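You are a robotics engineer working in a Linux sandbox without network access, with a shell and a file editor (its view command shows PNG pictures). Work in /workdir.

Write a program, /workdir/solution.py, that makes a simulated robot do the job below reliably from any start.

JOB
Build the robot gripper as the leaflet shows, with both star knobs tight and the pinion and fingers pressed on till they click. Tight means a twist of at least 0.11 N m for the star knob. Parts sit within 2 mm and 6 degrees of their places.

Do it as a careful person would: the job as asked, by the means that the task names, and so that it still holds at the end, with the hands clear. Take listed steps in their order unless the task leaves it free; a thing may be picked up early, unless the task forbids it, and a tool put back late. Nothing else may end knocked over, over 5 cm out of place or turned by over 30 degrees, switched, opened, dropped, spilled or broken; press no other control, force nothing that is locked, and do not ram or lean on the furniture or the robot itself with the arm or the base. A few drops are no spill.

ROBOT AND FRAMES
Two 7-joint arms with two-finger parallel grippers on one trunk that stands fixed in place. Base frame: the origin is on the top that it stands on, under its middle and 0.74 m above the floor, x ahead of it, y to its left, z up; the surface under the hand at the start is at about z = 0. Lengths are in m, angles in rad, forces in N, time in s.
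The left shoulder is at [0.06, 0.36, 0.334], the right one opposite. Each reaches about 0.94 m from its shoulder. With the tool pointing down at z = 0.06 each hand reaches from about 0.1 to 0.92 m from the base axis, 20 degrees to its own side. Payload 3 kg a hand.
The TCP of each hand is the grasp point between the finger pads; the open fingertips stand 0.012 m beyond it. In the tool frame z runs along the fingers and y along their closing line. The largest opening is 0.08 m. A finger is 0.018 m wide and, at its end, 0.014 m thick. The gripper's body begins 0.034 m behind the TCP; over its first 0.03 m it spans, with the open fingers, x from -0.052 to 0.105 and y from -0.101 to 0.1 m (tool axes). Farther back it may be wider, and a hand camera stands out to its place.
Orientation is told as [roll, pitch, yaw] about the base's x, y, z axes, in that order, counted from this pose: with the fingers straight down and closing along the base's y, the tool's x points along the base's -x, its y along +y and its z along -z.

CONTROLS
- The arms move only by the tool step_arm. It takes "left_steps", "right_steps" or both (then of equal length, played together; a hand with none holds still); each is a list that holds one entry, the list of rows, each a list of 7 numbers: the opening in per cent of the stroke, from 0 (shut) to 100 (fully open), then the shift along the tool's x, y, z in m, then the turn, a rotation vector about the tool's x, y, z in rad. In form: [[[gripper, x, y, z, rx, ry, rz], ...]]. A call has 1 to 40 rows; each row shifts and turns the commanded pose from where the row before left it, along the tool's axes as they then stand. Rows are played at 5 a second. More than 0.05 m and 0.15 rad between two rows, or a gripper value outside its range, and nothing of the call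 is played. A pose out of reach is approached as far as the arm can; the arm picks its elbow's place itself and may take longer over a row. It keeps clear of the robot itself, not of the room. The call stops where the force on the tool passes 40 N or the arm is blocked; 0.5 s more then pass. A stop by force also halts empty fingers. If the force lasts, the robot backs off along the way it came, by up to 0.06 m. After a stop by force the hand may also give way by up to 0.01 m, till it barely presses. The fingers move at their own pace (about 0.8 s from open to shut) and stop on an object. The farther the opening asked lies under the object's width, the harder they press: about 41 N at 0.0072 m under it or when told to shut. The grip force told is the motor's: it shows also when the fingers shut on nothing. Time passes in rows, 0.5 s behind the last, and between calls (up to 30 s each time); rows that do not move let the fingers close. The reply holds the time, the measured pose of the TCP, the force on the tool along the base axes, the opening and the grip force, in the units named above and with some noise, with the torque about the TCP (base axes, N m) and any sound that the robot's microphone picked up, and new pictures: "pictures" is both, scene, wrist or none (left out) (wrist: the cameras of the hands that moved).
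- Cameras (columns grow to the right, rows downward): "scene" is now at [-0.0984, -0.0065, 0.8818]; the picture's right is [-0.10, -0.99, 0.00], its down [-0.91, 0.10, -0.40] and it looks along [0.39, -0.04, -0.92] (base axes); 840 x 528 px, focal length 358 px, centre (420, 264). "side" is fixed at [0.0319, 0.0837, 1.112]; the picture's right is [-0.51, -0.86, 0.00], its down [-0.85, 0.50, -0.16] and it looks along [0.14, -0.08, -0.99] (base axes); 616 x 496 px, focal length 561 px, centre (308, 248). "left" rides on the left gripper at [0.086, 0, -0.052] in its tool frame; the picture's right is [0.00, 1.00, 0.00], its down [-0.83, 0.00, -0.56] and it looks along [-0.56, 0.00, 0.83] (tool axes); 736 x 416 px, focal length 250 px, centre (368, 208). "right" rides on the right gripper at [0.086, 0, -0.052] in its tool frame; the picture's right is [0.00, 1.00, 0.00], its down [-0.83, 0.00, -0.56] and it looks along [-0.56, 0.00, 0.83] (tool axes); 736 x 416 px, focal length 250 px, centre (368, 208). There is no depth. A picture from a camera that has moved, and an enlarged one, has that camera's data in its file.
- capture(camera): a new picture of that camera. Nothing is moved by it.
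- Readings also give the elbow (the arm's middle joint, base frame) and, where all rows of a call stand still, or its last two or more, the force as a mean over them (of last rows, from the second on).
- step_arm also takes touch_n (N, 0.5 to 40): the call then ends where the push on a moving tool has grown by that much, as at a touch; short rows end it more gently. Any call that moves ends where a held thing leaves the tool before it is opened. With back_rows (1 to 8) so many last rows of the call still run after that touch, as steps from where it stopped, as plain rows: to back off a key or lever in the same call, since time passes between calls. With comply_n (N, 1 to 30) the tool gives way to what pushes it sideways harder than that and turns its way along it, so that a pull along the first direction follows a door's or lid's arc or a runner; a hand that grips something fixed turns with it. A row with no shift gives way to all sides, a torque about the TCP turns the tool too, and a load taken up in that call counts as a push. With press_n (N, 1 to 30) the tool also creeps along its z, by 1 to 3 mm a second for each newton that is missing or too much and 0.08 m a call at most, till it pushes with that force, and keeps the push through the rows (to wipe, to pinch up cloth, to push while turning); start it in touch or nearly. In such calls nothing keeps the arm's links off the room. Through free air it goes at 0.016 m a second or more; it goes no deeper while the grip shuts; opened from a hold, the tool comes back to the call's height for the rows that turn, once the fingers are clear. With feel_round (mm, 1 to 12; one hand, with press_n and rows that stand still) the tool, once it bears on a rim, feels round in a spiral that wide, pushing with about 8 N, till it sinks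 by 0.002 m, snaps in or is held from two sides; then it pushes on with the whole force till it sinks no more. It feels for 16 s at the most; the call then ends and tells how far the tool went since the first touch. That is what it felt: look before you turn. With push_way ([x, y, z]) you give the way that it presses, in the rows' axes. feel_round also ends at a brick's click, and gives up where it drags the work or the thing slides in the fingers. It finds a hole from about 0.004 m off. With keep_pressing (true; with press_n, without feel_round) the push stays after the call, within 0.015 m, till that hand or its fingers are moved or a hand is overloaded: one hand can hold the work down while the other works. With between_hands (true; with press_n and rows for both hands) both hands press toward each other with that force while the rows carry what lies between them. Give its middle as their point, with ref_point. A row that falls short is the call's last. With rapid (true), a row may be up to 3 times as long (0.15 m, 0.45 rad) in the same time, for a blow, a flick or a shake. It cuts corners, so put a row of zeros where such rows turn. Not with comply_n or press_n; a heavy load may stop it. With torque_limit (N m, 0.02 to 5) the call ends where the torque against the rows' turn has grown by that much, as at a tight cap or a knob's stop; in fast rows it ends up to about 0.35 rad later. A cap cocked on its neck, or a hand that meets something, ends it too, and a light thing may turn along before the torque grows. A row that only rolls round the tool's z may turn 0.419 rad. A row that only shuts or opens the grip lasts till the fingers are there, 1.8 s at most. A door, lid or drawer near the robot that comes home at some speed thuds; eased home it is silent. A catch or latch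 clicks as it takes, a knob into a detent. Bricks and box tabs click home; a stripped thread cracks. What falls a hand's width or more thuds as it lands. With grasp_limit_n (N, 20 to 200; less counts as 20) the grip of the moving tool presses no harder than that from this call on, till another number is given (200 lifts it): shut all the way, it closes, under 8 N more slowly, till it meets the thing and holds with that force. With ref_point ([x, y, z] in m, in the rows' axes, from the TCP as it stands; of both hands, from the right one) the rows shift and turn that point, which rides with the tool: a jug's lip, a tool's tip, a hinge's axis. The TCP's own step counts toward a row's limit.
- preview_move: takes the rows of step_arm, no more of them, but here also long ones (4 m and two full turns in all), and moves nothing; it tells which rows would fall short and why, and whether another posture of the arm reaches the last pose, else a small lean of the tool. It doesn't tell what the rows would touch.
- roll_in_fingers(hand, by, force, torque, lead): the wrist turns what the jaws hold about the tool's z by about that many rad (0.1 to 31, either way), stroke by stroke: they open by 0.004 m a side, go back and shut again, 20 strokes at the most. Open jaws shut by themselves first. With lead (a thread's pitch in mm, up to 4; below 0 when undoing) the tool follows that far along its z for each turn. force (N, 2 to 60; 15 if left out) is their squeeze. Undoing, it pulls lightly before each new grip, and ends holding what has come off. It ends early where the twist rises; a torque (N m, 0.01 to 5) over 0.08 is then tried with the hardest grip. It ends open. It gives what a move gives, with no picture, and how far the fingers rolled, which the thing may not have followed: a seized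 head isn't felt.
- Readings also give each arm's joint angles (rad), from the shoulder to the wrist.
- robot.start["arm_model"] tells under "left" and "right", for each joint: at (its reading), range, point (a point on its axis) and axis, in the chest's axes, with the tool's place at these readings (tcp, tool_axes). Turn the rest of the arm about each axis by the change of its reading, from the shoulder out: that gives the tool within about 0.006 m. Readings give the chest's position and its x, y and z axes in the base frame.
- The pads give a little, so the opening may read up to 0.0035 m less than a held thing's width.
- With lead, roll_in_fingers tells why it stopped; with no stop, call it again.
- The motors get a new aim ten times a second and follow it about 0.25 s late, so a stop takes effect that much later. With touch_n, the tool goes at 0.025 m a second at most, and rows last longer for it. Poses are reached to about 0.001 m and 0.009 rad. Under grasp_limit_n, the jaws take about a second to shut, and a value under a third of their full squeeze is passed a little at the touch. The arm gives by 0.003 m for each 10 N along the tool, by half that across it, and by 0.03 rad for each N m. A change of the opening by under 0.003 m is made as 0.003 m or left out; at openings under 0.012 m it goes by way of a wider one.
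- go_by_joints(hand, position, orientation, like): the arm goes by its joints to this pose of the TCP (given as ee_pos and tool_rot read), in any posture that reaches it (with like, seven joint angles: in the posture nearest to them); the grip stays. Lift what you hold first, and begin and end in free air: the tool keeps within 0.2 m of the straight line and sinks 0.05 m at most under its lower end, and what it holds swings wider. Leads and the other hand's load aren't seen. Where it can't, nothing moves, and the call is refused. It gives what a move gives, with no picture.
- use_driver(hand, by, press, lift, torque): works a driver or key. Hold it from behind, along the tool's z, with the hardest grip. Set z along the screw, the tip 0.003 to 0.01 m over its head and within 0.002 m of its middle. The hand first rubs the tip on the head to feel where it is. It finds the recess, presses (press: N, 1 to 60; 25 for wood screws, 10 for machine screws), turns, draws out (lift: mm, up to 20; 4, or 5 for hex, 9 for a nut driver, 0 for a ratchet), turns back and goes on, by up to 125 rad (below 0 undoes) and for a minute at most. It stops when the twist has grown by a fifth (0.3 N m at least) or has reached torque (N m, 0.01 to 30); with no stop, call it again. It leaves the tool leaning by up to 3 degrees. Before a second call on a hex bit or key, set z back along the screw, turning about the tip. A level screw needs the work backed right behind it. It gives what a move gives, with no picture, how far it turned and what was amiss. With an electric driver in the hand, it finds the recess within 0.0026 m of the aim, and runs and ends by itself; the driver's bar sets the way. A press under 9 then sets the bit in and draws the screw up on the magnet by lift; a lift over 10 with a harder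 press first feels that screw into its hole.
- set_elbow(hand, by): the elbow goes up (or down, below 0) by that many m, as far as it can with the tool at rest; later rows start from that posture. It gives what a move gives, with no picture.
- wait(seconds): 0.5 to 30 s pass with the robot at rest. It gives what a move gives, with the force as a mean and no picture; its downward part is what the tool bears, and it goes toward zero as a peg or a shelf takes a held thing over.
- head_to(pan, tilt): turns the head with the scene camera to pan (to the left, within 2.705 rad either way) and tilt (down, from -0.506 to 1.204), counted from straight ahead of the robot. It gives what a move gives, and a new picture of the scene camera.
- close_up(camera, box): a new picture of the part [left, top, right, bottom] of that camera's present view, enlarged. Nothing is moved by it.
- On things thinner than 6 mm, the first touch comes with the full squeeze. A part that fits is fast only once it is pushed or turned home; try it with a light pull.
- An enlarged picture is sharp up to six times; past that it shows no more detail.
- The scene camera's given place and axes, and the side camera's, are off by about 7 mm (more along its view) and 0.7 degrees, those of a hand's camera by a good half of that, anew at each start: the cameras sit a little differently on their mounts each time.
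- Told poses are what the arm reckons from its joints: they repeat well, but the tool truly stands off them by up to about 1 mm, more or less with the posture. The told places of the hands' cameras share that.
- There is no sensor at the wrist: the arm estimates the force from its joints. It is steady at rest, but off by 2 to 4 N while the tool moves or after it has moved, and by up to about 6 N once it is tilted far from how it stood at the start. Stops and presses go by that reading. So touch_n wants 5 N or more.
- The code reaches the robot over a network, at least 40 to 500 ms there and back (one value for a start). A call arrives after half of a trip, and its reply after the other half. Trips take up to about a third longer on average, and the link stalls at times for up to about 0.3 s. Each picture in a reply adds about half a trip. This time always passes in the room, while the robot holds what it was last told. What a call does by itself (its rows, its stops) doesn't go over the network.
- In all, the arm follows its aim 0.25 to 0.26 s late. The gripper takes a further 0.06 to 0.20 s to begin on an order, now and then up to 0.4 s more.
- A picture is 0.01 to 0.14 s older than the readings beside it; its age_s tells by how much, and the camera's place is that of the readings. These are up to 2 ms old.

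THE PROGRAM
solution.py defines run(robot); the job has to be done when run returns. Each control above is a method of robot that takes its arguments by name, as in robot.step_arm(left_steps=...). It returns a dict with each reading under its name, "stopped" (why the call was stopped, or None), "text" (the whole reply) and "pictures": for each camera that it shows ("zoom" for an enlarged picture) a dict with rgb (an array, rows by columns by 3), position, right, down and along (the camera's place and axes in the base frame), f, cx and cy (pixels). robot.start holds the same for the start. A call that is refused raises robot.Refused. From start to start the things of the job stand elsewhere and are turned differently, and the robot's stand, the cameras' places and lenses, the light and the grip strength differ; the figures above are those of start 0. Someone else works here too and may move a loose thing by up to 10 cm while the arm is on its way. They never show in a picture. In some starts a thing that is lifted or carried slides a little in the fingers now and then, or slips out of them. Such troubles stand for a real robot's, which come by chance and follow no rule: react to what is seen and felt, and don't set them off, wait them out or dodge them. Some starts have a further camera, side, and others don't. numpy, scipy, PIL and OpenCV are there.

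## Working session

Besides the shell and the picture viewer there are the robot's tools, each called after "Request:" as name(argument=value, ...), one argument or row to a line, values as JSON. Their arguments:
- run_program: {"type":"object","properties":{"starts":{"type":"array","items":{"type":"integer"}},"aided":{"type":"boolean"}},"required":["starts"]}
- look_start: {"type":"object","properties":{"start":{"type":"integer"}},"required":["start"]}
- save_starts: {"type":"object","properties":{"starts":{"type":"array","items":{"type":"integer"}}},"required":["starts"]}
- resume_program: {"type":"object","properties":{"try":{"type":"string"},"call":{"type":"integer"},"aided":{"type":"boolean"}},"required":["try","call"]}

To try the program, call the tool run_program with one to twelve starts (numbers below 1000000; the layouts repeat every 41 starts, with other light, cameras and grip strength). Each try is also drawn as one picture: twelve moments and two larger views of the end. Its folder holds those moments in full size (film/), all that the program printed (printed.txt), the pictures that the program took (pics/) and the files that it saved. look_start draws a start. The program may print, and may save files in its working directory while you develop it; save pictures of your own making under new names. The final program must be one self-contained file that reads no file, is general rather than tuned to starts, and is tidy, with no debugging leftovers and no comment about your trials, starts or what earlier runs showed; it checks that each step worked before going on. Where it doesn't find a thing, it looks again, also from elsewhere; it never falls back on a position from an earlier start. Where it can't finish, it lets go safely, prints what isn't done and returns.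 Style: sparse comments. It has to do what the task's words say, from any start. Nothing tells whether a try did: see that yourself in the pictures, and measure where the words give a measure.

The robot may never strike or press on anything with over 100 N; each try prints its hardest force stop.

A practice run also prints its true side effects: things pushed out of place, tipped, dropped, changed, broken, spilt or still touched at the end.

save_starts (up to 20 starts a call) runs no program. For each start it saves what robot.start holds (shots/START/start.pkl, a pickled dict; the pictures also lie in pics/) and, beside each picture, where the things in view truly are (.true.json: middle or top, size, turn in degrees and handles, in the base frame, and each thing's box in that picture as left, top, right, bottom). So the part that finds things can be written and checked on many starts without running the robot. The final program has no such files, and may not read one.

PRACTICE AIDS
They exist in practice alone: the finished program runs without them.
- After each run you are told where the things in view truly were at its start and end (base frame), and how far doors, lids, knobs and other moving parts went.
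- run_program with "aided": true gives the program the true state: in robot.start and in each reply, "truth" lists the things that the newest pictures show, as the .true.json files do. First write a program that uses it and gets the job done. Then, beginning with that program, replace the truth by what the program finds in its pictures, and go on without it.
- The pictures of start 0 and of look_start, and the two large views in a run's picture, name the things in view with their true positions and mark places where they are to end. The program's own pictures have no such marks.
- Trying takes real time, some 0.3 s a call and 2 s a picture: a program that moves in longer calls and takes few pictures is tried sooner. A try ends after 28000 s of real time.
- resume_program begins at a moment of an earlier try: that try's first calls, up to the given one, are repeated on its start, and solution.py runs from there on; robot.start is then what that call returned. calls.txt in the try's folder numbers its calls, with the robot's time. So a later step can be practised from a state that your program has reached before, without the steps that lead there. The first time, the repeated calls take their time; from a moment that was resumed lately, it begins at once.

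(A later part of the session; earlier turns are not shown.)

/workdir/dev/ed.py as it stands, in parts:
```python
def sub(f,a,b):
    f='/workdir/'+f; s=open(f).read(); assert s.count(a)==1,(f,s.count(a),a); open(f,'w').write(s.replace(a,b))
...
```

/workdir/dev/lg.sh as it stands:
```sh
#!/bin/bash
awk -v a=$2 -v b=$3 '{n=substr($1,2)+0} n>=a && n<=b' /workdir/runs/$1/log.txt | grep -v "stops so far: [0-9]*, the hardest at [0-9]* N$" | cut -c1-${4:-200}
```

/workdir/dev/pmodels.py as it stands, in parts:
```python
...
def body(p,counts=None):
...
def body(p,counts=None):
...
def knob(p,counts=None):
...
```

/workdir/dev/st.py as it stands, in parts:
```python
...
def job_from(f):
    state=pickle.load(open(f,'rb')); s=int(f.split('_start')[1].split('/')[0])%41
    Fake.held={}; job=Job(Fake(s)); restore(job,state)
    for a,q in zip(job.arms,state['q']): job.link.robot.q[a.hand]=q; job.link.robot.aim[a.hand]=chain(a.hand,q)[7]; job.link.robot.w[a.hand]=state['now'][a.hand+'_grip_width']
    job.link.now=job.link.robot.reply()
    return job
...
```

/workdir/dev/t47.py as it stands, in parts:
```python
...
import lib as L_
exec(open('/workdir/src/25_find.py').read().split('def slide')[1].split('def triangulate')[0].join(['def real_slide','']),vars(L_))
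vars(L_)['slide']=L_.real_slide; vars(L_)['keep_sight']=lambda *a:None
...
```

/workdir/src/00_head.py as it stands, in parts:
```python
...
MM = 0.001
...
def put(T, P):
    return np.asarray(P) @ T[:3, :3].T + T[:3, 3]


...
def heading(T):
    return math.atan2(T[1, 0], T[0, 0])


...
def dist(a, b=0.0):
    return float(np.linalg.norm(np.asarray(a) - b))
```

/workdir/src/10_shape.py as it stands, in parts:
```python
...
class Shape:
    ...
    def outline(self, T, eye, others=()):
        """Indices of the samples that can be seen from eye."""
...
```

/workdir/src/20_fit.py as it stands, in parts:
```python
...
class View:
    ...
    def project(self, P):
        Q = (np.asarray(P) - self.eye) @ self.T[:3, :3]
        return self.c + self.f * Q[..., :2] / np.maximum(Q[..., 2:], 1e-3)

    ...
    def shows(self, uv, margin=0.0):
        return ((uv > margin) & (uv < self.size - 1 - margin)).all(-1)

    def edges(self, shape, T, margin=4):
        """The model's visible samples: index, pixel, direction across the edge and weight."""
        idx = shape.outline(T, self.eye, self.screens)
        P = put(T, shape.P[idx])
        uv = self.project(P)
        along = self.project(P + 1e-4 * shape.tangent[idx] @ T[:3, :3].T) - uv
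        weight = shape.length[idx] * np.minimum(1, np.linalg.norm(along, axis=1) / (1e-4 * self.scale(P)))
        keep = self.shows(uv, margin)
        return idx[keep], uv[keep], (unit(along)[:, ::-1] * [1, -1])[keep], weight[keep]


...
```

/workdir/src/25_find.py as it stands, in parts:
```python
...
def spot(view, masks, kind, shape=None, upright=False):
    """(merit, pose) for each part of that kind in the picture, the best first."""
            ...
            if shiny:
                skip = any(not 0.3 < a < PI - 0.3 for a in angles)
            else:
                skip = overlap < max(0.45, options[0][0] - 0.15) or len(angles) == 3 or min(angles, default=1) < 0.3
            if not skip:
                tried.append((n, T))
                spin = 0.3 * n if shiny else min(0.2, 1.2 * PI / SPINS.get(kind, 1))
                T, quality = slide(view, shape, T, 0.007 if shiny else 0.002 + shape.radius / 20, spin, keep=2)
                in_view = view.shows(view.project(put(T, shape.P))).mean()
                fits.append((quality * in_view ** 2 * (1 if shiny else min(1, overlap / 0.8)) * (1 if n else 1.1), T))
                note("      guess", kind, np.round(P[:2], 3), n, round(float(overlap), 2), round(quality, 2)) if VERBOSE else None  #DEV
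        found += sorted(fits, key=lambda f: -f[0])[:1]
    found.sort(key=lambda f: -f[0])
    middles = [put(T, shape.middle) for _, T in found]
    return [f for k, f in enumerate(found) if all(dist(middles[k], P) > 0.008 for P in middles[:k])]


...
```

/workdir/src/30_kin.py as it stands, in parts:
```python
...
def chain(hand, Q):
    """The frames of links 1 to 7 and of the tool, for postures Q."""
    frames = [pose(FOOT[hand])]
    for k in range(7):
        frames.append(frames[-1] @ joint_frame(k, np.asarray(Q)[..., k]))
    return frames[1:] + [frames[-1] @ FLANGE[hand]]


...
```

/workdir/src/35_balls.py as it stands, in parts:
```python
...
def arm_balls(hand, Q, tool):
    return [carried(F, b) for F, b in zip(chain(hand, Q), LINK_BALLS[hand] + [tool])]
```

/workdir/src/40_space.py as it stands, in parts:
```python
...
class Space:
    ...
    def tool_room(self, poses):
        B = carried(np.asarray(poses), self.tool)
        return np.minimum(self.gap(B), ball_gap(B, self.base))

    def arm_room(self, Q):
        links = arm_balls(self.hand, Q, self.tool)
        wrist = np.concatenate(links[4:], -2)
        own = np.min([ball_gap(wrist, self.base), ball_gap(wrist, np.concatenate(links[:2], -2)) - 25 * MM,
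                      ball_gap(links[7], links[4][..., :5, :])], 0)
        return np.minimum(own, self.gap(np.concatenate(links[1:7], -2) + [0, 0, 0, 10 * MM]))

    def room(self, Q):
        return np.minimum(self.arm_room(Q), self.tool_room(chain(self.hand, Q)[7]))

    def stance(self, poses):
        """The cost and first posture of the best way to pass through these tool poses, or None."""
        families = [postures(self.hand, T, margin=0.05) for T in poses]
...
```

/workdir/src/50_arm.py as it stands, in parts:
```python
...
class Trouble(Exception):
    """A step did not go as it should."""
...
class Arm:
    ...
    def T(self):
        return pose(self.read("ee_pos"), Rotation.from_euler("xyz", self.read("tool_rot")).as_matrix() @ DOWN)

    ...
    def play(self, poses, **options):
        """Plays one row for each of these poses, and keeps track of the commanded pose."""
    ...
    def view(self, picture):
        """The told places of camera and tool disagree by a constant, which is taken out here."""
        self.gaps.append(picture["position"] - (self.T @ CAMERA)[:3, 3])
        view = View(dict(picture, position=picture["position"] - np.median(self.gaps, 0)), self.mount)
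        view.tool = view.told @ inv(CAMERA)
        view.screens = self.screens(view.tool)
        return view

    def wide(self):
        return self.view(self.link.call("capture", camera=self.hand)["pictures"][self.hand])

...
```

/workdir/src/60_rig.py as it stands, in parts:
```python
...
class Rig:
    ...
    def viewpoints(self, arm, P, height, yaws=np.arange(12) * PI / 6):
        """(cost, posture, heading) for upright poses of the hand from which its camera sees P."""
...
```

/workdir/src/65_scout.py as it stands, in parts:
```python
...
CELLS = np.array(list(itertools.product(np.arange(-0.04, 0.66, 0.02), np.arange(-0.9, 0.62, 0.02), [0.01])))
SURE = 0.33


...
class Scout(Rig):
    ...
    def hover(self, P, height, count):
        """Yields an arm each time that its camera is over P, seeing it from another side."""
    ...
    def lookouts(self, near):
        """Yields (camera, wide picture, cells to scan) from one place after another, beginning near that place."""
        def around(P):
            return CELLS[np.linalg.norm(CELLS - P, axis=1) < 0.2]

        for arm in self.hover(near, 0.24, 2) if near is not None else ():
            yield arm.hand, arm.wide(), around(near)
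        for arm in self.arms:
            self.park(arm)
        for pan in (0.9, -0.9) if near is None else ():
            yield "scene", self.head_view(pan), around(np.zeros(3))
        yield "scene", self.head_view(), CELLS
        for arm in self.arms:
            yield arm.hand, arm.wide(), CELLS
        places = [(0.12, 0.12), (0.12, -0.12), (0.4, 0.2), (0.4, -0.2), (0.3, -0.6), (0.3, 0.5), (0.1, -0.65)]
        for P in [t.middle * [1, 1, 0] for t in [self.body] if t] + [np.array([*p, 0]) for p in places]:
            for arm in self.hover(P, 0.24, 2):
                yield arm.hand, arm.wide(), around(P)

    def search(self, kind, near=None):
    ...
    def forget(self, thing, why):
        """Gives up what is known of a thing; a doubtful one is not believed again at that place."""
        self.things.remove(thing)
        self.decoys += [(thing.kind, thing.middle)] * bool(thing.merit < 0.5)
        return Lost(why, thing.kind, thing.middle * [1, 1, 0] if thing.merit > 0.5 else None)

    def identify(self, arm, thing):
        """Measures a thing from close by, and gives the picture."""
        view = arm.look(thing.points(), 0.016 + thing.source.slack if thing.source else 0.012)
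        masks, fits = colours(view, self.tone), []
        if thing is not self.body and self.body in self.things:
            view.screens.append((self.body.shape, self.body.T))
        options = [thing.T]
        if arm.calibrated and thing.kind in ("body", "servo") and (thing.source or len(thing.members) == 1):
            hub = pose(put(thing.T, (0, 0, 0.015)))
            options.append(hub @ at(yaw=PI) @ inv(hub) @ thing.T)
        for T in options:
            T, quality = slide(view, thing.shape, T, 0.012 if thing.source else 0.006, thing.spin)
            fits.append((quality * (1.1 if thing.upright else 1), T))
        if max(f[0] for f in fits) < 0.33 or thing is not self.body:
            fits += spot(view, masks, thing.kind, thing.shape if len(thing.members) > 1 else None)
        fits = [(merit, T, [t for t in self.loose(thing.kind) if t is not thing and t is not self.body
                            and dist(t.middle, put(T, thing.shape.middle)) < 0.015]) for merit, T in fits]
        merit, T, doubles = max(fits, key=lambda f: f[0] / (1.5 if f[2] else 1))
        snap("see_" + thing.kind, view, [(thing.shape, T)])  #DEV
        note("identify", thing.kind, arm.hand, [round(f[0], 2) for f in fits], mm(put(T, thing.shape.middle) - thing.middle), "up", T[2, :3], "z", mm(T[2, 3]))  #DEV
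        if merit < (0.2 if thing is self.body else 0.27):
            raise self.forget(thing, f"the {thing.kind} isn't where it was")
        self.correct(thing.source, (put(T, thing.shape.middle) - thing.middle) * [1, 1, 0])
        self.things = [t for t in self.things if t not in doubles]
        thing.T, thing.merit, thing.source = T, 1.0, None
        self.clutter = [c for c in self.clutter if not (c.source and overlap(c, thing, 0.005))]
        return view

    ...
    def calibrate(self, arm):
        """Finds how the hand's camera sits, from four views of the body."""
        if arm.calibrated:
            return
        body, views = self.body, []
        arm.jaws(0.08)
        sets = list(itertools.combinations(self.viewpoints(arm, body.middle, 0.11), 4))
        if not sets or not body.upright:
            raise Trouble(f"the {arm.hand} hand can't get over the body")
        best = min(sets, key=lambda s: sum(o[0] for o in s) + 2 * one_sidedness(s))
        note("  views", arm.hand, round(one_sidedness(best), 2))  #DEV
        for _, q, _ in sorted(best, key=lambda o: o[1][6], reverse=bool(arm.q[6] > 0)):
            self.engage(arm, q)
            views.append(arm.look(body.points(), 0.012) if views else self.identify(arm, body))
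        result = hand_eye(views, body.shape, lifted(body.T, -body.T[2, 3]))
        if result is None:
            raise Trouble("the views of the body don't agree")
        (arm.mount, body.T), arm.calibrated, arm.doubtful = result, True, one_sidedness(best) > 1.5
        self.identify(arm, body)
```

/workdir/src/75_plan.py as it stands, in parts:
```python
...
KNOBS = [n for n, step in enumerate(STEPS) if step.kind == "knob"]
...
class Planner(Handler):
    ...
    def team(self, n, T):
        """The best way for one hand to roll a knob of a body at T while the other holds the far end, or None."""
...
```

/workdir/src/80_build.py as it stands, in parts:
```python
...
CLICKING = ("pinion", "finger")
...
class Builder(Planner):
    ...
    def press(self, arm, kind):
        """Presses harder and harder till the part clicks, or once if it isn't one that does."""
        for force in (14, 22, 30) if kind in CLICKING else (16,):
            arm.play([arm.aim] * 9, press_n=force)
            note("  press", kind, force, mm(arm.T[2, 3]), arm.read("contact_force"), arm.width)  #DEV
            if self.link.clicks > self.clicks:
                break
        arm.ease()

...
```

```bash
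cd /workdir; dev/lg.sh 036_start202 195 222 180 | head -40; grep -h "  views" runs/036_*/log.txt | sed 's/.*views//' | tr '\n' ' '; echo; grep -hv ^ok /tmp/mc1.log /tmp/mc2.log | cut -c1-100
```

```text
[195 t357]    rows 3 miss [ 0.4  0.5  0.3  2.  -5.  -0. ] F [ 1.7 -0.6 -0.3] w 0.0154
[196 t357] identify body right [np.float64(0.61)] [-0.   0.   0.1] up [0. 0. 1.] z 0.3
[196 t357]   member rack 0.63 [ 0.1  0.2  0.7  0.   0.  -6.4]
[196 t357] ## fitting a spacer
[197 t360]    rows 2 miss [ 0.2  0.3  0.5  2.  -3.  -0. ] F [ 1.7 -0.4 -0.5] w 0.0243
[198 t362]    swing right [ 0.19 -0.02  0.14 -2.94  0.01  2.91  1.1 ] miss 0.324 0.5 
[199 t362] identify spacer right [np.float64(0.82), np.float64(0.82)] [-1.3  0.1  0. ] up [0. 0. 1.] z -0.4
[200 t362]   refit leaflet 0.72 [2. 0. 0.]
[201 t366]    rows 13 miss [ 0.5 -0.   0.4 -3.  -2.  -2. ] F [-0.5  0.6  0.2] w 0.0243
[203 t368]    rows 2 miss [ 0.6 -0.1  0.4 -3.  -2.  -2. ] F [-0.4  0.7  0.4] w 0.0
[203 t368] TROUBLE Trouble("the jaws didn't get hold of the spacer") 
[204 t369]    rows 2 miss [0. 0. 0. 0. 0. 0.] F [-0.4  0.5  0.4] w 0.0081
[205 t370]    rows 3 miss [-0.6  0.7 -0.1  0.   0.   0. ] F [ 0.9  2.7 -1.6] w 0.0081
[206 t370]   refit leaflet 0.7 [ 0. -4.  0.]
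[207 t372]    rows 2 miss [-0.6  0.8  0.1  0.   0.   0. ] F [ 0.7  2.9 -1.6] w 0.024
[208 t373]    swing right [ 0.19 -0.03  0.14 -2.94  0.02  2.91  1.1 ] miss 0.369 0.1 
[209 t373] identify spacer right [np.float64(0.03)] [3.7 4.6 0. ] up [0. 0. 1.] z -0.4
[209 t373] TROUBLE Lost("the spacer isn't where it was") 
[209 t373] search spacer [ 0.372 -0.254  0.   ]
[210 t375]    swing right [ 0.25 -0.6   0.12 -2.9   0.09  2.3   1.6 ] miss 0.01 0.5 
[211 t377]    rows 2 miss [-0.2 -0.2 -0.2  5.   0.   1.4] F [ 0.1  0.  -3.3] w 0.0799
[213 t377]   seen spacer 0.65 [ 0.459 -0.227  0.009] up [0. 0. 1.] 0
[214 t377]   seen spacer 0.69 [ 0.459 -0.227  0.009] up [0. 0. 1.] 0
[215 t381]    rows 2 miss [-0.2 -0.1 -0.2  5.   0.   1.4] F [ 0.3  0.1 -3.1] w 0.0235
[216 t382]    swing right [ 0.83 -0.05  0.17 -2.97  0.04  2.92  1.35] miss 0.03 0.5 
[217 t382] identify spacer right [np.float64(0.8), np.float64(0.8), np.float64(0.26)] [0.7 0.7 0.4] up [0. 0. 1.] z -0.0
[218 t387]    rows 16 miss [-0.1 -0.2  0.7 -2.   3.   3.4] F [-0.7  1.2 -0.9] w 0.0235
[219 t387]   low 0.82 [-0.  -0.3  0.   0.   0.   0. ] joint [ 0.2  0.  -0.3  0.   0.   0. ]
[220 t389]    rows 2 miss [-0.1 -0.2  0.6 -2.   4.  -4.6] F [ 0.7  1.6 -1.2] w 0.0108
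[221 t389]   shut spacer 0.0108 0.76 [ 0.1 -0.4  0.   0.   0.   0. ] hold [ 0.  -0.3  0.2 -2.7 -0.9 -4.4]
[222 t390]    rows 3 miss [-0.1  0.1  0.5 -2.   4.  -4.6] F [ 1.2  3.2 -1.1] w 0.0108
 left 0.0  right 0.0  left 0.0  right 2.73  left 0.0  right 0.0  right 0.0  left 0.0  right 0.0  left 0.0  left 0.0  right 0.0  left 0.0  right 0.0  right 0.0  left 0.0  left 0.0  right 0.0  left 0.0  right 0.0  right 0.0  left 0.0  right 0.0  left 0.0 
FAIL 30 L30 n2 pinion [ 0.467 -0.274] up [0. 0. 1.] clutter0 8s | shift pinion False  [ 0.47 -0.27] 
FAIL 31 L31 n8 knob [ 0.519 -0.145] up [0. 1. 0.] leaflet12 45s | shift knob False  [ 0.52 -0.15] 0s
FAIL 69 L28 n1 servo [ 0.162 -0.294] up [1.  0.  0.3] foot30 114s | shift servo False  [ 0.18 -0.31]
FAIL 76 L35 n8 knob [ 0.074 -0.247] up [-0.  0. -1.] foot43 7s | shift knob False  [ 0.07 -0.25] 1s 
FAIL 148 L25 n2 pinion [0.105 0.283] up [1.  0.2 0. ] foot7 1s | shift pinion False  [0.11 0.28] 0s 
FAIL 186 L22 n1 servo [ 0.154 -0.278] up [1.  0.  0.3] foot25 106s | shift servo False  [ 0.17 -0.29
FAIL 205 L0 n8 knob [ 0.158 -0.366] up [0. 0. 1.] foot26 13s | shift knob False  [ 0.16 -0.37] 1s | 
FAIL 207 L2 n2 pinion [ 0.181 -0.351] up [0. 0. 1.] foot49 5s | shift pinion False  [ 0.18 -0.35] 0s
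FAIL 577 L3 n6 spacer [-0.021  0.057] up [0. 0. 1.] mast8 6s | shift spacer False  [-0.02  0.06] 1s 
FAIL 592 L18 n5 spacer [0.372 0.038] up [0. 0. 1.] body8 110s | shift spacer False  [0.37 0.04] 2s |
FAIL 674 L18 n10 finger [ 0.015 -0.255] up [ 0.  1. -0.] foot35 2s | shift finger False  [-0.01 -0.2
FAIL 686 L30 n13 tip [ 0.128 -0.278] up [0. 1. 0.] foot12 1s | shift tip False  [ 0.11 -0.28] 0s | d
FAIL 693 L37 n11 finger [0.105 0.25 ] up [ 0.  1. -0.] foot40 86s | shift finger False  [0.1  0.22] 
FAIL 732 L35 n2 pinion [0.345 0.203] up [1.  0.2 0. ] rack25 9s | shift pinion False  [0.35 0.2 ] 0s
FAIL 772 L34 n2 pinion [0.071 0.266] up [0. 0. 1.] foot24 7s | shift pinion False  [0.07 0.27] 0s | 
FAIL 774 L36 n10 finger [ 0.066 -0.242] up [-1.   0.  -0.1] foot48 1s | shift finger False  [ 0.09 -
FAIL 809 L30 n5 spacer [ 0.515 -0.118] up [1.  0.1 0. ] leaflet9 38s | shift spacer False  [ 0.51 -0
FAIL 823 L3 n1 servo [0.158 0.324] up [0. 0. 1.] foot26 1s | shift servo False  [0.16 0.32] 0s | dra
FAIL 839 L19 n11 finger [ 0.059 -0.248] up [-1.   0.  -0.1] foot42 2s | shift finger False  [ 0.04 -
FAIL 867 L6 n9 knob [ 0.383 -0.502] up [0. 1. 0.] carton14 12s | shift knob False  [ 0.39 -0.51] 0s 
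FAIL 931 L29 n11 finger [ 0.112 -0.443] up [-1.   0.  -0.1] foot13 2s | shift finger False  [ 0.09 -
FAIL 936 L34 n11 finger [ 0.063 -0.242] up [ 0.  -0.9 -0.4] foot48 1s | shift finger False  [ 0.08 -
FAIL 979 L36 n11 finger [ 0.033 -0.265] up [ 1.   0.  -0.1] foot25 2s | shift finger False  [ 0.   -
```

```bash
cd /workdir; grep -H "passed its limit" runs/0[23]*/log.txt | grep "      >" | sed -E 's/runs\/([^/]*)\/log.txt:\[([0-9]+).*> ([a-z_]+) (\{[^}]*\}).*limit at ([0-9]+) N.*/\5 \1 \2 \3 \4/' | sort -rn | head -30; dev/lg.sh 036_start204 97 108 200; grep -h "  press pinion" runs/03[146]*/log.txt | awk '{print $5}' | sort | uniq -c;  grep -h "  press finger" runs/03[146]*/log.txt | awk '{print $5}' | sort | uniq -c; grep -c "thumb" runs/03[16]*/log.txt | tr '\n' ' '; cat dev/xdrop.py
```

```text
125 036_start214 218 go_by_joints {'hand': 'left'}
66 031_start64 135 step_arm {}
65 036_start204 102 step_arm {'press_n': 30}
53 032_start61 174 step_arm {'press_n': 30}
51 030_start51 90 step_arm {'press_n': 30}
46 034_start74 971 step_arm {'touch_n': 39}
46 034_start74 956 step_arm {'touch_n': 39}
46 034_start74 941 step_arm {'touch_n': 39}
46 030_start51 78 step_arm {}
44 036_start203 429 step_arm {'press_n': 22}
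44 034_start74 1016 step_arm {'touch_n': 39}
44 034_start74 1001 step_arm {'touch_n': 39}
43 034_start74 1061 step_arm {'touch_n': 39}
43 034_start74 1046 step_arm {'touch_n': 39}
43 034_start74 1031 step_arm {'touch_n': 39}
42 034_start74 863 step_arm {'touch_n': 39}
42 034_start74 848 step_arm {'touch_n': 39}
42 034_start74 117 step_arm {}
41 031_start53 88 step_arm {}
40 036_start231 164 step_arm {'press_n': 22}
40 036_start222 133 step_arm {}
40 036_start201 491 step_arm {}
40 034_start77 838 step_arm {}
40 034_start74 985 step_arm {}
40 034_start74 925 step_arm {}
40 034_start74 912 step_arm {}
40 034_start74 446 step_arm {}
40 034_start74 444 step_arm {'touch_n': 12}
40 034_start74 1015 step_arm {}
40 034_start74 1000 step_arm {}
[97 t179]   low 0.64 [-0.2  0.1  0.   0.   0.  -0.2] joint [-0.2  0.  -0.1  0.   0.   0.1]
[98 t182]    rows 3 miss [-0.3  0.4 -0.2  2.   1.3 -0.4] F [-1.6  1.3  2. ] w 0.0252
[99 t185]       > step_arm {'touch_n': 8} stopped in row 14 (left hand): the force on the tool changed by as much as was asked; the commanded pose now lies on the row's line, as far along as the tool 
[99 t185]    rows 16 miss [-0.3  0.4 -3.6  2.   1.3  1.6] F [-1.6  0.3  1.1] w 0.0252
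[99 t185]   in pinion 0 0 [ 0.2  0.4  2.6 -2.2  0.8 -1.6] [-1.6  0.3  1.1]
[100 t188]    rows 9 miss [-0.   0.1  0.3 -2.   0.   0. ] F [-5.1  3.3 15.2] w 0.0252
[100 t188]   press pinion 14 53.3 [-5.1  3.3 15.2] 0.0252
[101 t190]    rows 9 miss [-0.2  0.3 -1.4 -4.  -0.   0. ] F [-8.4  3.9 21.9] w 0.0252
[101 t190]   press pinion 22 49.8 [-8.4  3.9 21.9] 0.0252
[102 t191]       > step_arm {'press_n': 30} stops so far: 1, the hardest at 65 N | stopped in row 3 (left hand): the force on the tool passed its limit at 65 N (the readings are from after the stop); 
[102 t191]    rows 9 miss [-0.1  0.3 -8.4 -4.  -2.  -2. ] F [ 0.5 -0.4  0.7] w 0.0252
[102 t191]   press pinion 30 50.5 [ 0.5 -0.4  0.7] 0.0252
[103 t192]    rows 1 miss [-0.1 -0.1  0.4  2.   2.   2. ] F [-0.8 -0.9  1.1] w 0.0252
[104 t193]    rows 2 miss [ 0.1 -0.1  0.1  0.   0.   0. ] F [-1.  -0.7 -0.3] w 0.0344
[105 t194]    rows 3 miss [ 0.1 -0.4  0.3 -2.   0.  -2. ] F [-1.5 -1.6 -1.2] w 0.0344
[106 t194] identify body left [np.float64(0.66)] [ 0.4 -0.2  0.4] up [0. 0. 1.] z 0.1
[106 t194]   member pinion 0.6 [   0.3   -0.5    3.6    0.     0.  2357.5]
[107 t196]    rows 2 miss [-0.3 -0.   0.1  0.   0.   0. ] F [-1.1 -1.1 -1. ] w 0.0272
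[108 t197]    swing left [-0.55  0.07 -0.12 -2.67  0.02  2.74  0.9 ] miss 0.008 0.6 
     37 14
     32 22
     11 30
     67 14
     63 22
     19 30
runs/031_start43/log.txt:0 runs/031_start45/log.txt:0 runs/031_start47/log.txt:0 runs/031_start48/log.txt:0 runs/031_start52/log.txt:0 runs/031_start53/log.txt:1 runs/031_start62/log.txt:0 runs/031_start64/log.txt:0 runs/031_start65/log.txt:0 runs/031_start71/log.txt:0 runs/031_start81/log.txt:0 runs/031_start85/log.txt:0 runs/036_start200/log.txt:0 runs/036_start201/log.txt:0 runs/036_start202/log.txt:0 runs/036_start203/log.txt:0 runs/036_start204/log.txt:1 runs/036_start210/log.txt:0 runs/036_start214/log.txt:0 runs/036_start222/log.txt:0 runs/036_start231/log.txt:0 runs/036_start233/log.txt:0 runs/036_start236/log.txt:1 runs/036_start239/log.txt:1 _line_up = Builder.line_up
_D = {"done": set(), "rng": None}
def _dropping(self, arm, n):
    if _D["rng"] is None:
        _D["rng"] = np.random.default_rng(int(abs(self.body.T[0, 3] * 1e6)))
        _D["plan"] = {k for k in (1, 2, 3, 4, 7, 8, 9, 10, 11, 12, 13) if _D["rng"].random() < (0.17 if k < 8 else 0.3)}
        note("drops", sorted(_D["plan"]))
    rng = _D["rng"]
    if n in _D["done"] or n not in _D["plan"]:
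        return _line_up(self, arm, n)
    _D["done"].add(n)
    kind = STEPS[n].kind
    if rng.random() < 0.25:
        _line_up(self, arm, n)
        say("DROP over seat", kind)
    else:
        way = self.way_in(n, self.body.T, arm, arm.grip)
        self.engage(arm, way.q)
        here = put(inv(self.body.T), put(arm.T @ arm.hold, SHAPES[kind].middle))
        goal = np.array([rng.uniform(-0.045, 0.045), rng.uniform(-0.014, 0.014), here[2]])
        T = pose(self.body.T[:3, :3] @ (goal - here)) @ arm.aim @ at(yaw=rng.uniform(-0.3, 0.3))
        arm.glide(T)
        low = put(arm.T @ arm.hold, SHAPES[kind].corners)[:, 2].min()
        arm.glide(lifted(arm.aim, min(0.03 + self.body.shape.high[2] * (n > 10) + 0.05 * (n <= 10) - low, 0) if n <= 10 else 0), 0.005, touch_n=8)
        say("DROP", kind, mm(goal))
    arm.load = None
    arm.jaws(arm.width + 0.012)
    arm.rise(0.03)
    raise Lost(f"the {kind} was dropped", kind, arm.T[:3, 3] * [1, 1, 0])
Builder.line_up = _dropping
```

```bash
cd /workdir/dev; ls ../runs/036_start201/*.state | tr '\n' ' '; cat > t53.py <<'E'
from st import *
import glob
for f in sorted(glob.glob('/workdir/runs/036_start201/*knob.state'))[1:2]:
    job=job_from(f); g['AWKWARD']=9
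    print(f,[(t and round(t.cost,2)) for t in (job.team(n,job.body.T) for n in KNOBS)], job.body.T[:3,3], heading(job.body.T))
E
python t53.py
```

```text
../runs/036_start201/c0000_kit.state ../runs/036_start201/c0053_servo.state ../runs/036_start201/c0072_pinion.state ../runs/036_start201/c0094_rack.state ../runs/036_start201/c0132_rack.state ../runs/036_start201/c0165_spacer.state ../runs/036_start201/c0187_spacer.state ../runs/036_start201/c0207_cover.state ../runs/036_start201/c0225_knob.state ../runs/036_start201/c0249_knob.state ../runs/036_start201/c0262_trouble.state ../runs/036_start201/c0333_knob.state ../runs/036_start201/c0376_knob.state ../runs/036_start201/c0451_finger.state ../runs/036_start201/c0507_finger.state ../runs/036_start201/c0549_tip.state ../runs/036_start201/c0569_tip.state /workdir/runs/036_start201/c0249_knob.state [None, np.float64(3.14)] [ 0.242 -0.041 -0.001] -1.6143632865567654
```

```bash
cd /workdir; dev/lg.sh 031_start64 128 138 230; echo; dev/lg.sh 036_start204 109 120 200 | grep -v swing; echo; dev/lg.sh 036_start222 128 136 200; echo;  dev/lg.sh 036_start203 425 433 200; dev/lg.sh 036_start201 486 494 200
```

```text
[128 t245]    rows 2 miss [-0.  -0.   0.1  0.   0.   0. ] F [2.7 0.5 0.7] w 0.0201
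[129 t246]    rows 3 miss [-0.5 -0.4 -0.4  0.   2.  -2. ] F [ 0.4 -0.5 -1.3] w 0.0201
[131 t248]    swing left [-1.01  0.09 -0.18 -2.7   0.05  2.8   1.8 ] miss 0.068 0.7 
[132 t248] identify rack left [np.float64(0.71), np.float64(0.57)] [-0.8 -0.1 -0.1] up [0. 0. 1.] z -0.4
[133 t253]    rows 13 miss [ 0.1 -0.2  0.1 -2.   2.  -3.4] F [ 2.2 -0.4  1.8] w 0.0201
[134 t253]   low 0.61 [-0.2 -0.4  0.   0.   0.  -0.8] joint [-0.3 -0.1 -0.2  0.   0.  -1.8]
[135 t255]       > step_arm {} stops so far: 1, the hardest at 66 N | stopped in row 1 (left hand): the force on the tool passed its limit at 66 N (the readings are from after the stop); the commanded pose is now the measured one
[135 t255]    rows 2 miss [ 0.6 -0.2 -1.  -2.   2.  -3.4] F [ 1.4 -0.1  2.4] w 0.0065
[136 t255]   shut rack 0.0065 0.46 [-0.7  0.4  0.   0.   0.   4.4] hold [-1.4  0.5 -1.   2.5  3.1 -2.1]
[137 t257]    rows 3 miss [-0.7 -0.1  1.5  2.  -2.  -0. ] F [ 1.  -0.6  0.8] w 0.0061
[138 t259]    swing left [-0.78  0.33 -0.26 -2.23  0.15  2.55  1.75] miss 0.038 0.6 

[109 t197] identify body left [np.float64(0.67)] [0.2 0.1 0. ] up [0. 0. 1.] z 0.1
[110 t199]    rows 2 miss [-0.  -0.7  0.1 -2.  -0.   0.5] F [-0.7  0.  -0.3] w 0.0
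[111 t202]    rows 10 miss [ 0.2 -0.  -0.8 -2.  -0.   2.9] F [-0.7  0.1  0.1] w 0.0
[112 t204]       > step_arm {'touch_n': 8} stops so far: 1, the hardest at 65 N | stopped in row 9 (left hand): the force on the tool changed by as much as was asked; the commanded pose now lies on th
[112 t204]    rows 13 miss [-0.1  0.1 -6.5 -2.  -2.   0.9] F [-1.8  0.2  5.1] w 0.0
[113 t206]    rows 9 miss [ 0.   0.3  0.1 -0.   2.   0. ] F [-5.7  3.3 15.7] w 0.0
[113 t206]   press pinion 14 60.8 [-5.7  3.3 15.7] 0.0
[114 t209]    rows 9 miss [-0.1  0.4 -3.6  2.   2.   0. ] F [-7.4  4.4 21.6] w 0.0
[114 t209]   press pinion 22 59.5 [-7.4  4.4 21.6] 0.0
[115 t209]    rows 1 miss [-0.1  0.1 -0.2  2.  -0.  -0. ] F [-1.3 -0.4 -0.3] w 0.0
[115 t209]   thumb pinion 1.3
[116 t210]    rows 3 miss [-0.2 -0.7  0.  -2.   2.   2. ] F [-1.8  0.6 -2.6] w 0.0
[117 t212]    rows 2 miss [-0.2 -0.6  0.1 -2.   2.   0. ] F [-1.7  0.7 -2.6] w 0.04
[118 t212] identify body left [np.float64(0.68)] [-0.1 -0.2 -0.3] up [0. 0. 1.] z -0.2
[118 t212]   member pinion 0.62 [   0.1   -0.6    2.4    0.     0.  2368.5]
[118 t212] ## fitting a rack
[119 t214]    rows 2 miss [-0.2 -0.6  0.1 -2.   2.   0. ] F [-1.7  0.7 -2.6] w 0.0192

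[128 t236]    rows 11 miss [-0.4 -0.   0.6 -1.7  0.5 -2.3] F [-1.4  0.   1.6] w 0.0192
[129 t236]   held servo 0.35 0.4 0.1 [-0.2  0.   0.2 -1.4  1.5  1.2] w 0.0192
[130 t236]   low 0.67 [-0.   0.   0.   0.   0.  -0.1] joint [-0.   0.   0.1  0.   0.   0.2]
[131 t238]    rows 3 miss [-0.2  0.2  0.8 -1.7  0.5  1.9] F [-2.8  0.5  1.3] w 0.0192
[132 t241]    rows 14 miss [-0.  -0.2  1.4 -1.7  0.5  1.9] F [-2.1  0.6  1.1] w 0.0192
[132 t241]   in servo 0 0 [ 0.  -0.2  7.1  1.7  0.5 -1.9] [-2.1  0.6  1.1]
[133 t242]       > step_arm {} stops so far: 1, the hardest at 40 N | stopped in row 1 (left hand): the force on the tool passed its limit at 40 N (the readings are from after the stop); the commanded
[133 t242]    rows 2 miss [ 0.   0.3 -0.5  0.   0.   0. ] F [-2.2  0.2  4.1] w 0.0212
[134 t243]    rows 2 miss [ 0.1 -0.  -0.4 -2.   0.  -0. ] F [-2.5  1.   4.6] w 0.028
[135 t245]    rows 3 miss [ 0.6 -0.8  0.8 -0.   0.  -2. ] F [-0.6 -0.3  0. ] w 0.028
[136 t245] identify body left [np.float64(0.65)] [-0.3  0.2 -0.3] up [0. 0. 1.] z -0.2
[136 t245]   member servo 0.44 [0.  0.1 0.1 0.  0.  6.4]
[136 t245] ## fitting a pinion

[425 t1308]    rows 3 miss [ 0.2 -0.5 -0.1  4.   3.9  1.8] F [0.1 0.9 0.4] w 0.014
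[426 t1310]       > step_arm {'touch_n': 10} stopped in row 9 (right hand): the force on the tool changed by as much as was asked; the commanded pose now lies on the row's line, as far along as the to
[426 t1310]    rows 21 miss [ -0.3  -0.6 -12.4   4.    3.9   1.8] F [1.4 0.6 1.4] w 0.014
[426 t1310]   in finger 0 0 [-0.2  0.6 11.4  3.9 -4.  -1.8] [1.4 0.6 1.4]
[427 t1314]    rows 18 miss [-0.3  0.3  9.7 -2.  -5.  -3. ] F [-1.1 -0.7  7.4] w 0.014
[427 t1314]   spiral finger [-0.6  0.4  1.7  2.   1.   1.2] [-1.1 -0.7  7.4]
[428 t1317]    rows 9 miss [-0.7 -0.1 -2.1  2.  -6.  -3. ] F [-1.9 -1.8 13.2] w 0.014
[428 t1317]   press finger 14 82.5 [-1.9 -1.8 13.2] 0.014
[429 t1318]       > step_arm {'press_n': 22} heard: snap | stops so far: 1, the hardest at 44 N | stopped in row 3 (right hand): the force on the tool passed its limit at 44 N (the readings are from a
[429 t1318]    rows 9 miss [-0.5  1.  -4.2 -2.  -6.  -3. ] F [-0.7 -1.4  5.9] w 0.014
[429 t1318]   press finger 22 81.8 [-0.7 -1.4  5.9] 0.014
[430 t1319]    rows 1 miss [ 0.1 -0.  -0.1  2.  -0.  -1. ] F [ 1.1 -0.4  0.9] w 0.014
[431 t1321]    rows 2 miss [0. 0. 0. 0. 0. 0.] F [0.8 0.1 0.3] w 0.022
[432 t1323]    rows 3 miss [-0.4 -0.7  0.3  0.   0.   2. ] F [ 1.   0.5 -0.4] w 0.022
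[433 t1323] identify body right [np.float64(0.61)] [ 0.2  0.7 -0.1] up [0. 0. 1.] z -1.1
[433 t1323]   member finger 0.72 [-0.1 -0.1  1.   0.   0.   2.8]
[433 t1323] ## fitting a finger
[433 t1323]   shift finger 298 470 4 [np.float64(2.2), np.float64(2.3), np.float64(2.3), np.float64(2.4), np.float64(2.5)]
[486 t1284]    swing left [-1.03  0.46 -0.23 -2.12  0.18  2.56  0.45] miss 0.031 0.5 
[487 t1284] identify finger left [np.float64(0.91), np.float64(0.91)] [-1.   0.3 -0.1] up [0. 0. 1.] z -0.1
[488 t1284]   refit carton 0.22 [ -2.  -4. -10.]
[489 t1289]    rows 16 miss [-0.1 -0.2  0.  -2.  -0.   3.5] F [0.6 0.7 2.3] w 0.0262
[490 t1289]   low 0.87 [ 0.2 -0.2  0.   0.   0.   1.7] joint [ 0.1 -0.1 -0.1  0.   0.   1. ]
[491 t1290]       > step_arm {} stops so far: 1, the hardest at 40 N | stopped in row 1 (left hand): the force on the tool passed its limit at 40 N (the readings are from after the stop); the commande
[491 t1290]    rows 2 miss [ 0.2 -0.2  0.  -2.  -0.   3.5] F [0.  0.6 1.9] w 0.0139
[492 t1290]   shut finger 0.0139 0.83 [-0.2 -0.8  0.   0.   0.  -7.7] hold [ 0.1 -0.7 -0.1 -2.7  1.7 -3.2]
[493 t1292]    rows 4 miss [ 0.4  0.5  0.2  2.  -2.  -0. ] F [-0.7  0.8  0.3] w 0.0139
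[494 t1294]    swing left [-0.19  0.41 -0.86 -2.35  0.43  2.54  1.49] miss 0.009 0.2 
```

```bash
cd /workdir; python - <<'E'
import sys; sys.path.insert(0,'dev')
from ed import *
sub('src/40_space.py', """    def room(self, Q):
        return np.minimum(self.arm_room(Q), self.tool_room(chain(self.hand, Q)[7]))
""", """    def room(self, Q):
        \"\"\"The room for an arm on its way; that over the table counts half.\"\"\"
        B = np.concatenate(arm_balls(self.hand, Q, self.tool)[3:], -2)
        return np.min([self.arm_room(Q), self.tool_room(chain(self.hand, Q)[7]), (B[..., 2] - B[..., 3]).min(-1) / 2], 0)
""")
sub('src/20_fit.py', """    def edges(self, shape, T, margin=4):
""", """    def share(self, shape, T):
        \"\"\"How far a fit at T can be trusted, by how much of the shape is in the picture and not screened.\"\"\"
        open_share = len(shape.outline(T, self.eye, self.screens)) / max(len(shape.outline(T, self.eye, ())), 1)
        return self.shows(self.project(put(T, shape.P))).mean() ** 2 * min(1.6 * open_share, 1)

    def edges(self, shape, T, margin=4):
""")
sub('src/25_find.py', """                in_view = view.shows(view.project(put(T, shape.P))).mean()
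                fits.append((quality * in_view ** 2 * (1 if shiny""", """                fits.append((quality * view.share(shape, T) * (1 if shiny""")
sub('src/65_scout.py', """            fits += spot(view, masks, thing.kind, thing.shape if len(thing.members) > 1 else None)
""", """            found = spot(view, masks, thing.kind, thing.shape if len(thing.members) > 1 else None, thing is self.body)
            fits += [(merit, T) for merit, T in found if dist(put(T, thing.shape.middle), thing.middle) < 0.16]
""")
sub('src/65_scout.py', """        sets = list(itertools.combinations(self.viewpoints(arm, body.middle, 0.11), 4))
        if not sets or not body.upright:
            raise Trouble(f"the {arm.hand} hand can't get over the body")
""", """        options = (list(itertools.combinations(self.viewpoints(arm, body.middle, height), 4)) for height in (0.11, 0.18))
        sets = next(filter(None, options), None)
        if not sets or not body.upright:
            raise self.forget(body, f"the {arm.hand} hand can't get over the body")
""")
sub('src/65_scout.py', """            raise Trouble("the views of the body don't agree")
""", """            raise self.forget(body, "the views of the body don't agree")
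""")
sub('src/65_scout.py', """        places = [(0.12, 0.12), (0.12, -0.12), (0.4, 0.2), (0.4, -0.2), (0.3, -0.6), (0.3, 0.5), (0.1, -0.65)]
        for P in [t.middle * [1, 1, 0] for t in [self.body] if t] + [np.array([*p, 0]) for p in places]:
            for arm in self.hover(P, 0.24, 2):
                yield arm.hand, arm.wide(), around(P)
""", """        for P in [t.middle * [1, 1, 0] for t in [self.body] if t] + [np.array([*p, 0]) for p in NOOKS]:
            for arm in self.hover(P, 0.24, 2):
                yield arm.hand, arm.wide(), around(P, 0.3)
""")
sub('src/65_scout.py', """        def around(P):
            return CELLS[np.linalg.norm(CELLS - P, axis=1) < 0.2]
""", """        def around(P, radius=0.2):
            return CELLS[np.linalg.norm(CELLS - P, axis=1) < radius]
""")
sub('src/65_scout.py', """SURE = 0.33
""", """NOOKS = [(0.09, 0), (0.1, 0.15), (0.1, -0.15), (0.4, 0.2), (0.4, -0.2), (0.3, -0.6), (0.3, 0.5), (0.1, -0.65)]
SURE = 0.33
""")
sub('src/80_build.py', """        for force in (14, 22, 30) if kind in CLICKING else (16,):
            arm.play([arm.aim] * 9, press_n=force)
""", """        for force in (14, 22, 30) if kind in CLICKING else (16,):
            before = arm.T[2, 3]
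            arm.play([arm.aim] * 9, press_n=force)
""")
sub('src/80_build.py', """            if self.link.clicks > self.clicks:
                break
""", """            # A hand that gives way with no click is sliding down the part.
            if self.link.clicks > self.clicks or force > 14 and before - arm.T[2, 3] > 2 * MM:
                break
""")
E
grep -n "def outline" -A28 src/10_shape.py; grep -h "  press pinion" runs/03[146]*/log.txt | awk '{print $5,$6}' | tr '\n' ',' | sed 's/,14 /\n14 /g' | head -40 | paste - - - 
```

```text
90:    def outline(self, T, eye, others=()):
91-        """Indices of the samples that can be seen from eye."""
92-        e = put(inv(T), eye)
93-        f1, f2 = ((e - self.P) * self.n1).sum(1) > 0, ((e - self.P) * self.n2).sum(1) > 0
94-        idx = np.flatnonzero((f1 ^ f2) | (self.crease & f1 & f2))
95-        P = self.P[idx]
96-        for k, hull in enumerate(self.holes):
97-            inside = self.hole[idx] == k + 1
98-            D = unit(e - P[inside])
99-            P[inside] += D * np.clip(span(hull - [0, 0, 0, 0.01 * MM], P[inside], D)[1], 0, 0.05)[:, None]
100-        seen = ~self.hides(P, e)
101-        for shape, S in others:
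102-            seen[seen] = ~shape.hides(put(inv(S) @ T, P[seen]), put(inv(S), eye))
103-        return idx[seen]
104-
105-
106-def merged(members):
107-    """One shape from several (shape, frame)."""
108-    whole = Shape()
109-    for shape, T in members:
110-        rows = shape.rows.copy()
111-        rows[:, :12] = (rows[:, :12].reshape(-1, 3) @ T[:3, :3].T).reshape(-1, 12)
112-        rows[:, :3] += T[:3, 3]
113-        rows[:, 13] += (shape.hole > 0) * len(whole.holes)
114-        whole.rows += list(rows)
115-        whole.lumps += [put(T, corners) for corners in shape.lumps]
116-        whole.solids += [(put(T, corners), hull @ inv(T)) for corners, hull in shape.solids]
117-        whole.holes += [hull @ inv(T) for hull in shape.holes]
118-    return whole.done()
14 53.4,22 52.7	14 53.1,22 52.1	14 53.0,22 52.9,30 50.1
14 52.3	14 53.3,22 52.4	14 53.1,22 50.7,30 50.7
14 60.9,22 60.8,30 59.9	14 52.5	14 53.8,22 52.8
14 53.1,22 53.1,30 50.4	14 53.0,22 52.1	14 53.0,22 50.1
14 52.0	14 53.2,22 52.0	14 53.5,22 50.4,30 50.3
14 61.0,22 60.9,30 60.1	14 54.0,22 50.7,30 50.4	14 53.8,22 50.4
14 53.4,22 53.3,30 50.8	14 53.2,22 50.1,30 49.8	14 60.8,22 59.8
14 53.7,22 51.1	14 53.1,22 48.6	14 53.1,22 51.6
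14 53.3,22 50.3	14 53.2,22 52.2	14 53.6,22 52.4
14 53.3,22 49.8,30 50.5	14 60.8,22 59.5	14 53.4,22 52.2
14 52.3	14 52.8,22 51.8	14 53.2,22 50.0
14 53.2	14 53.3,22 50.3	14 53.5,22 49.1,30 48.7
14 60.8,22 59.7,		
```

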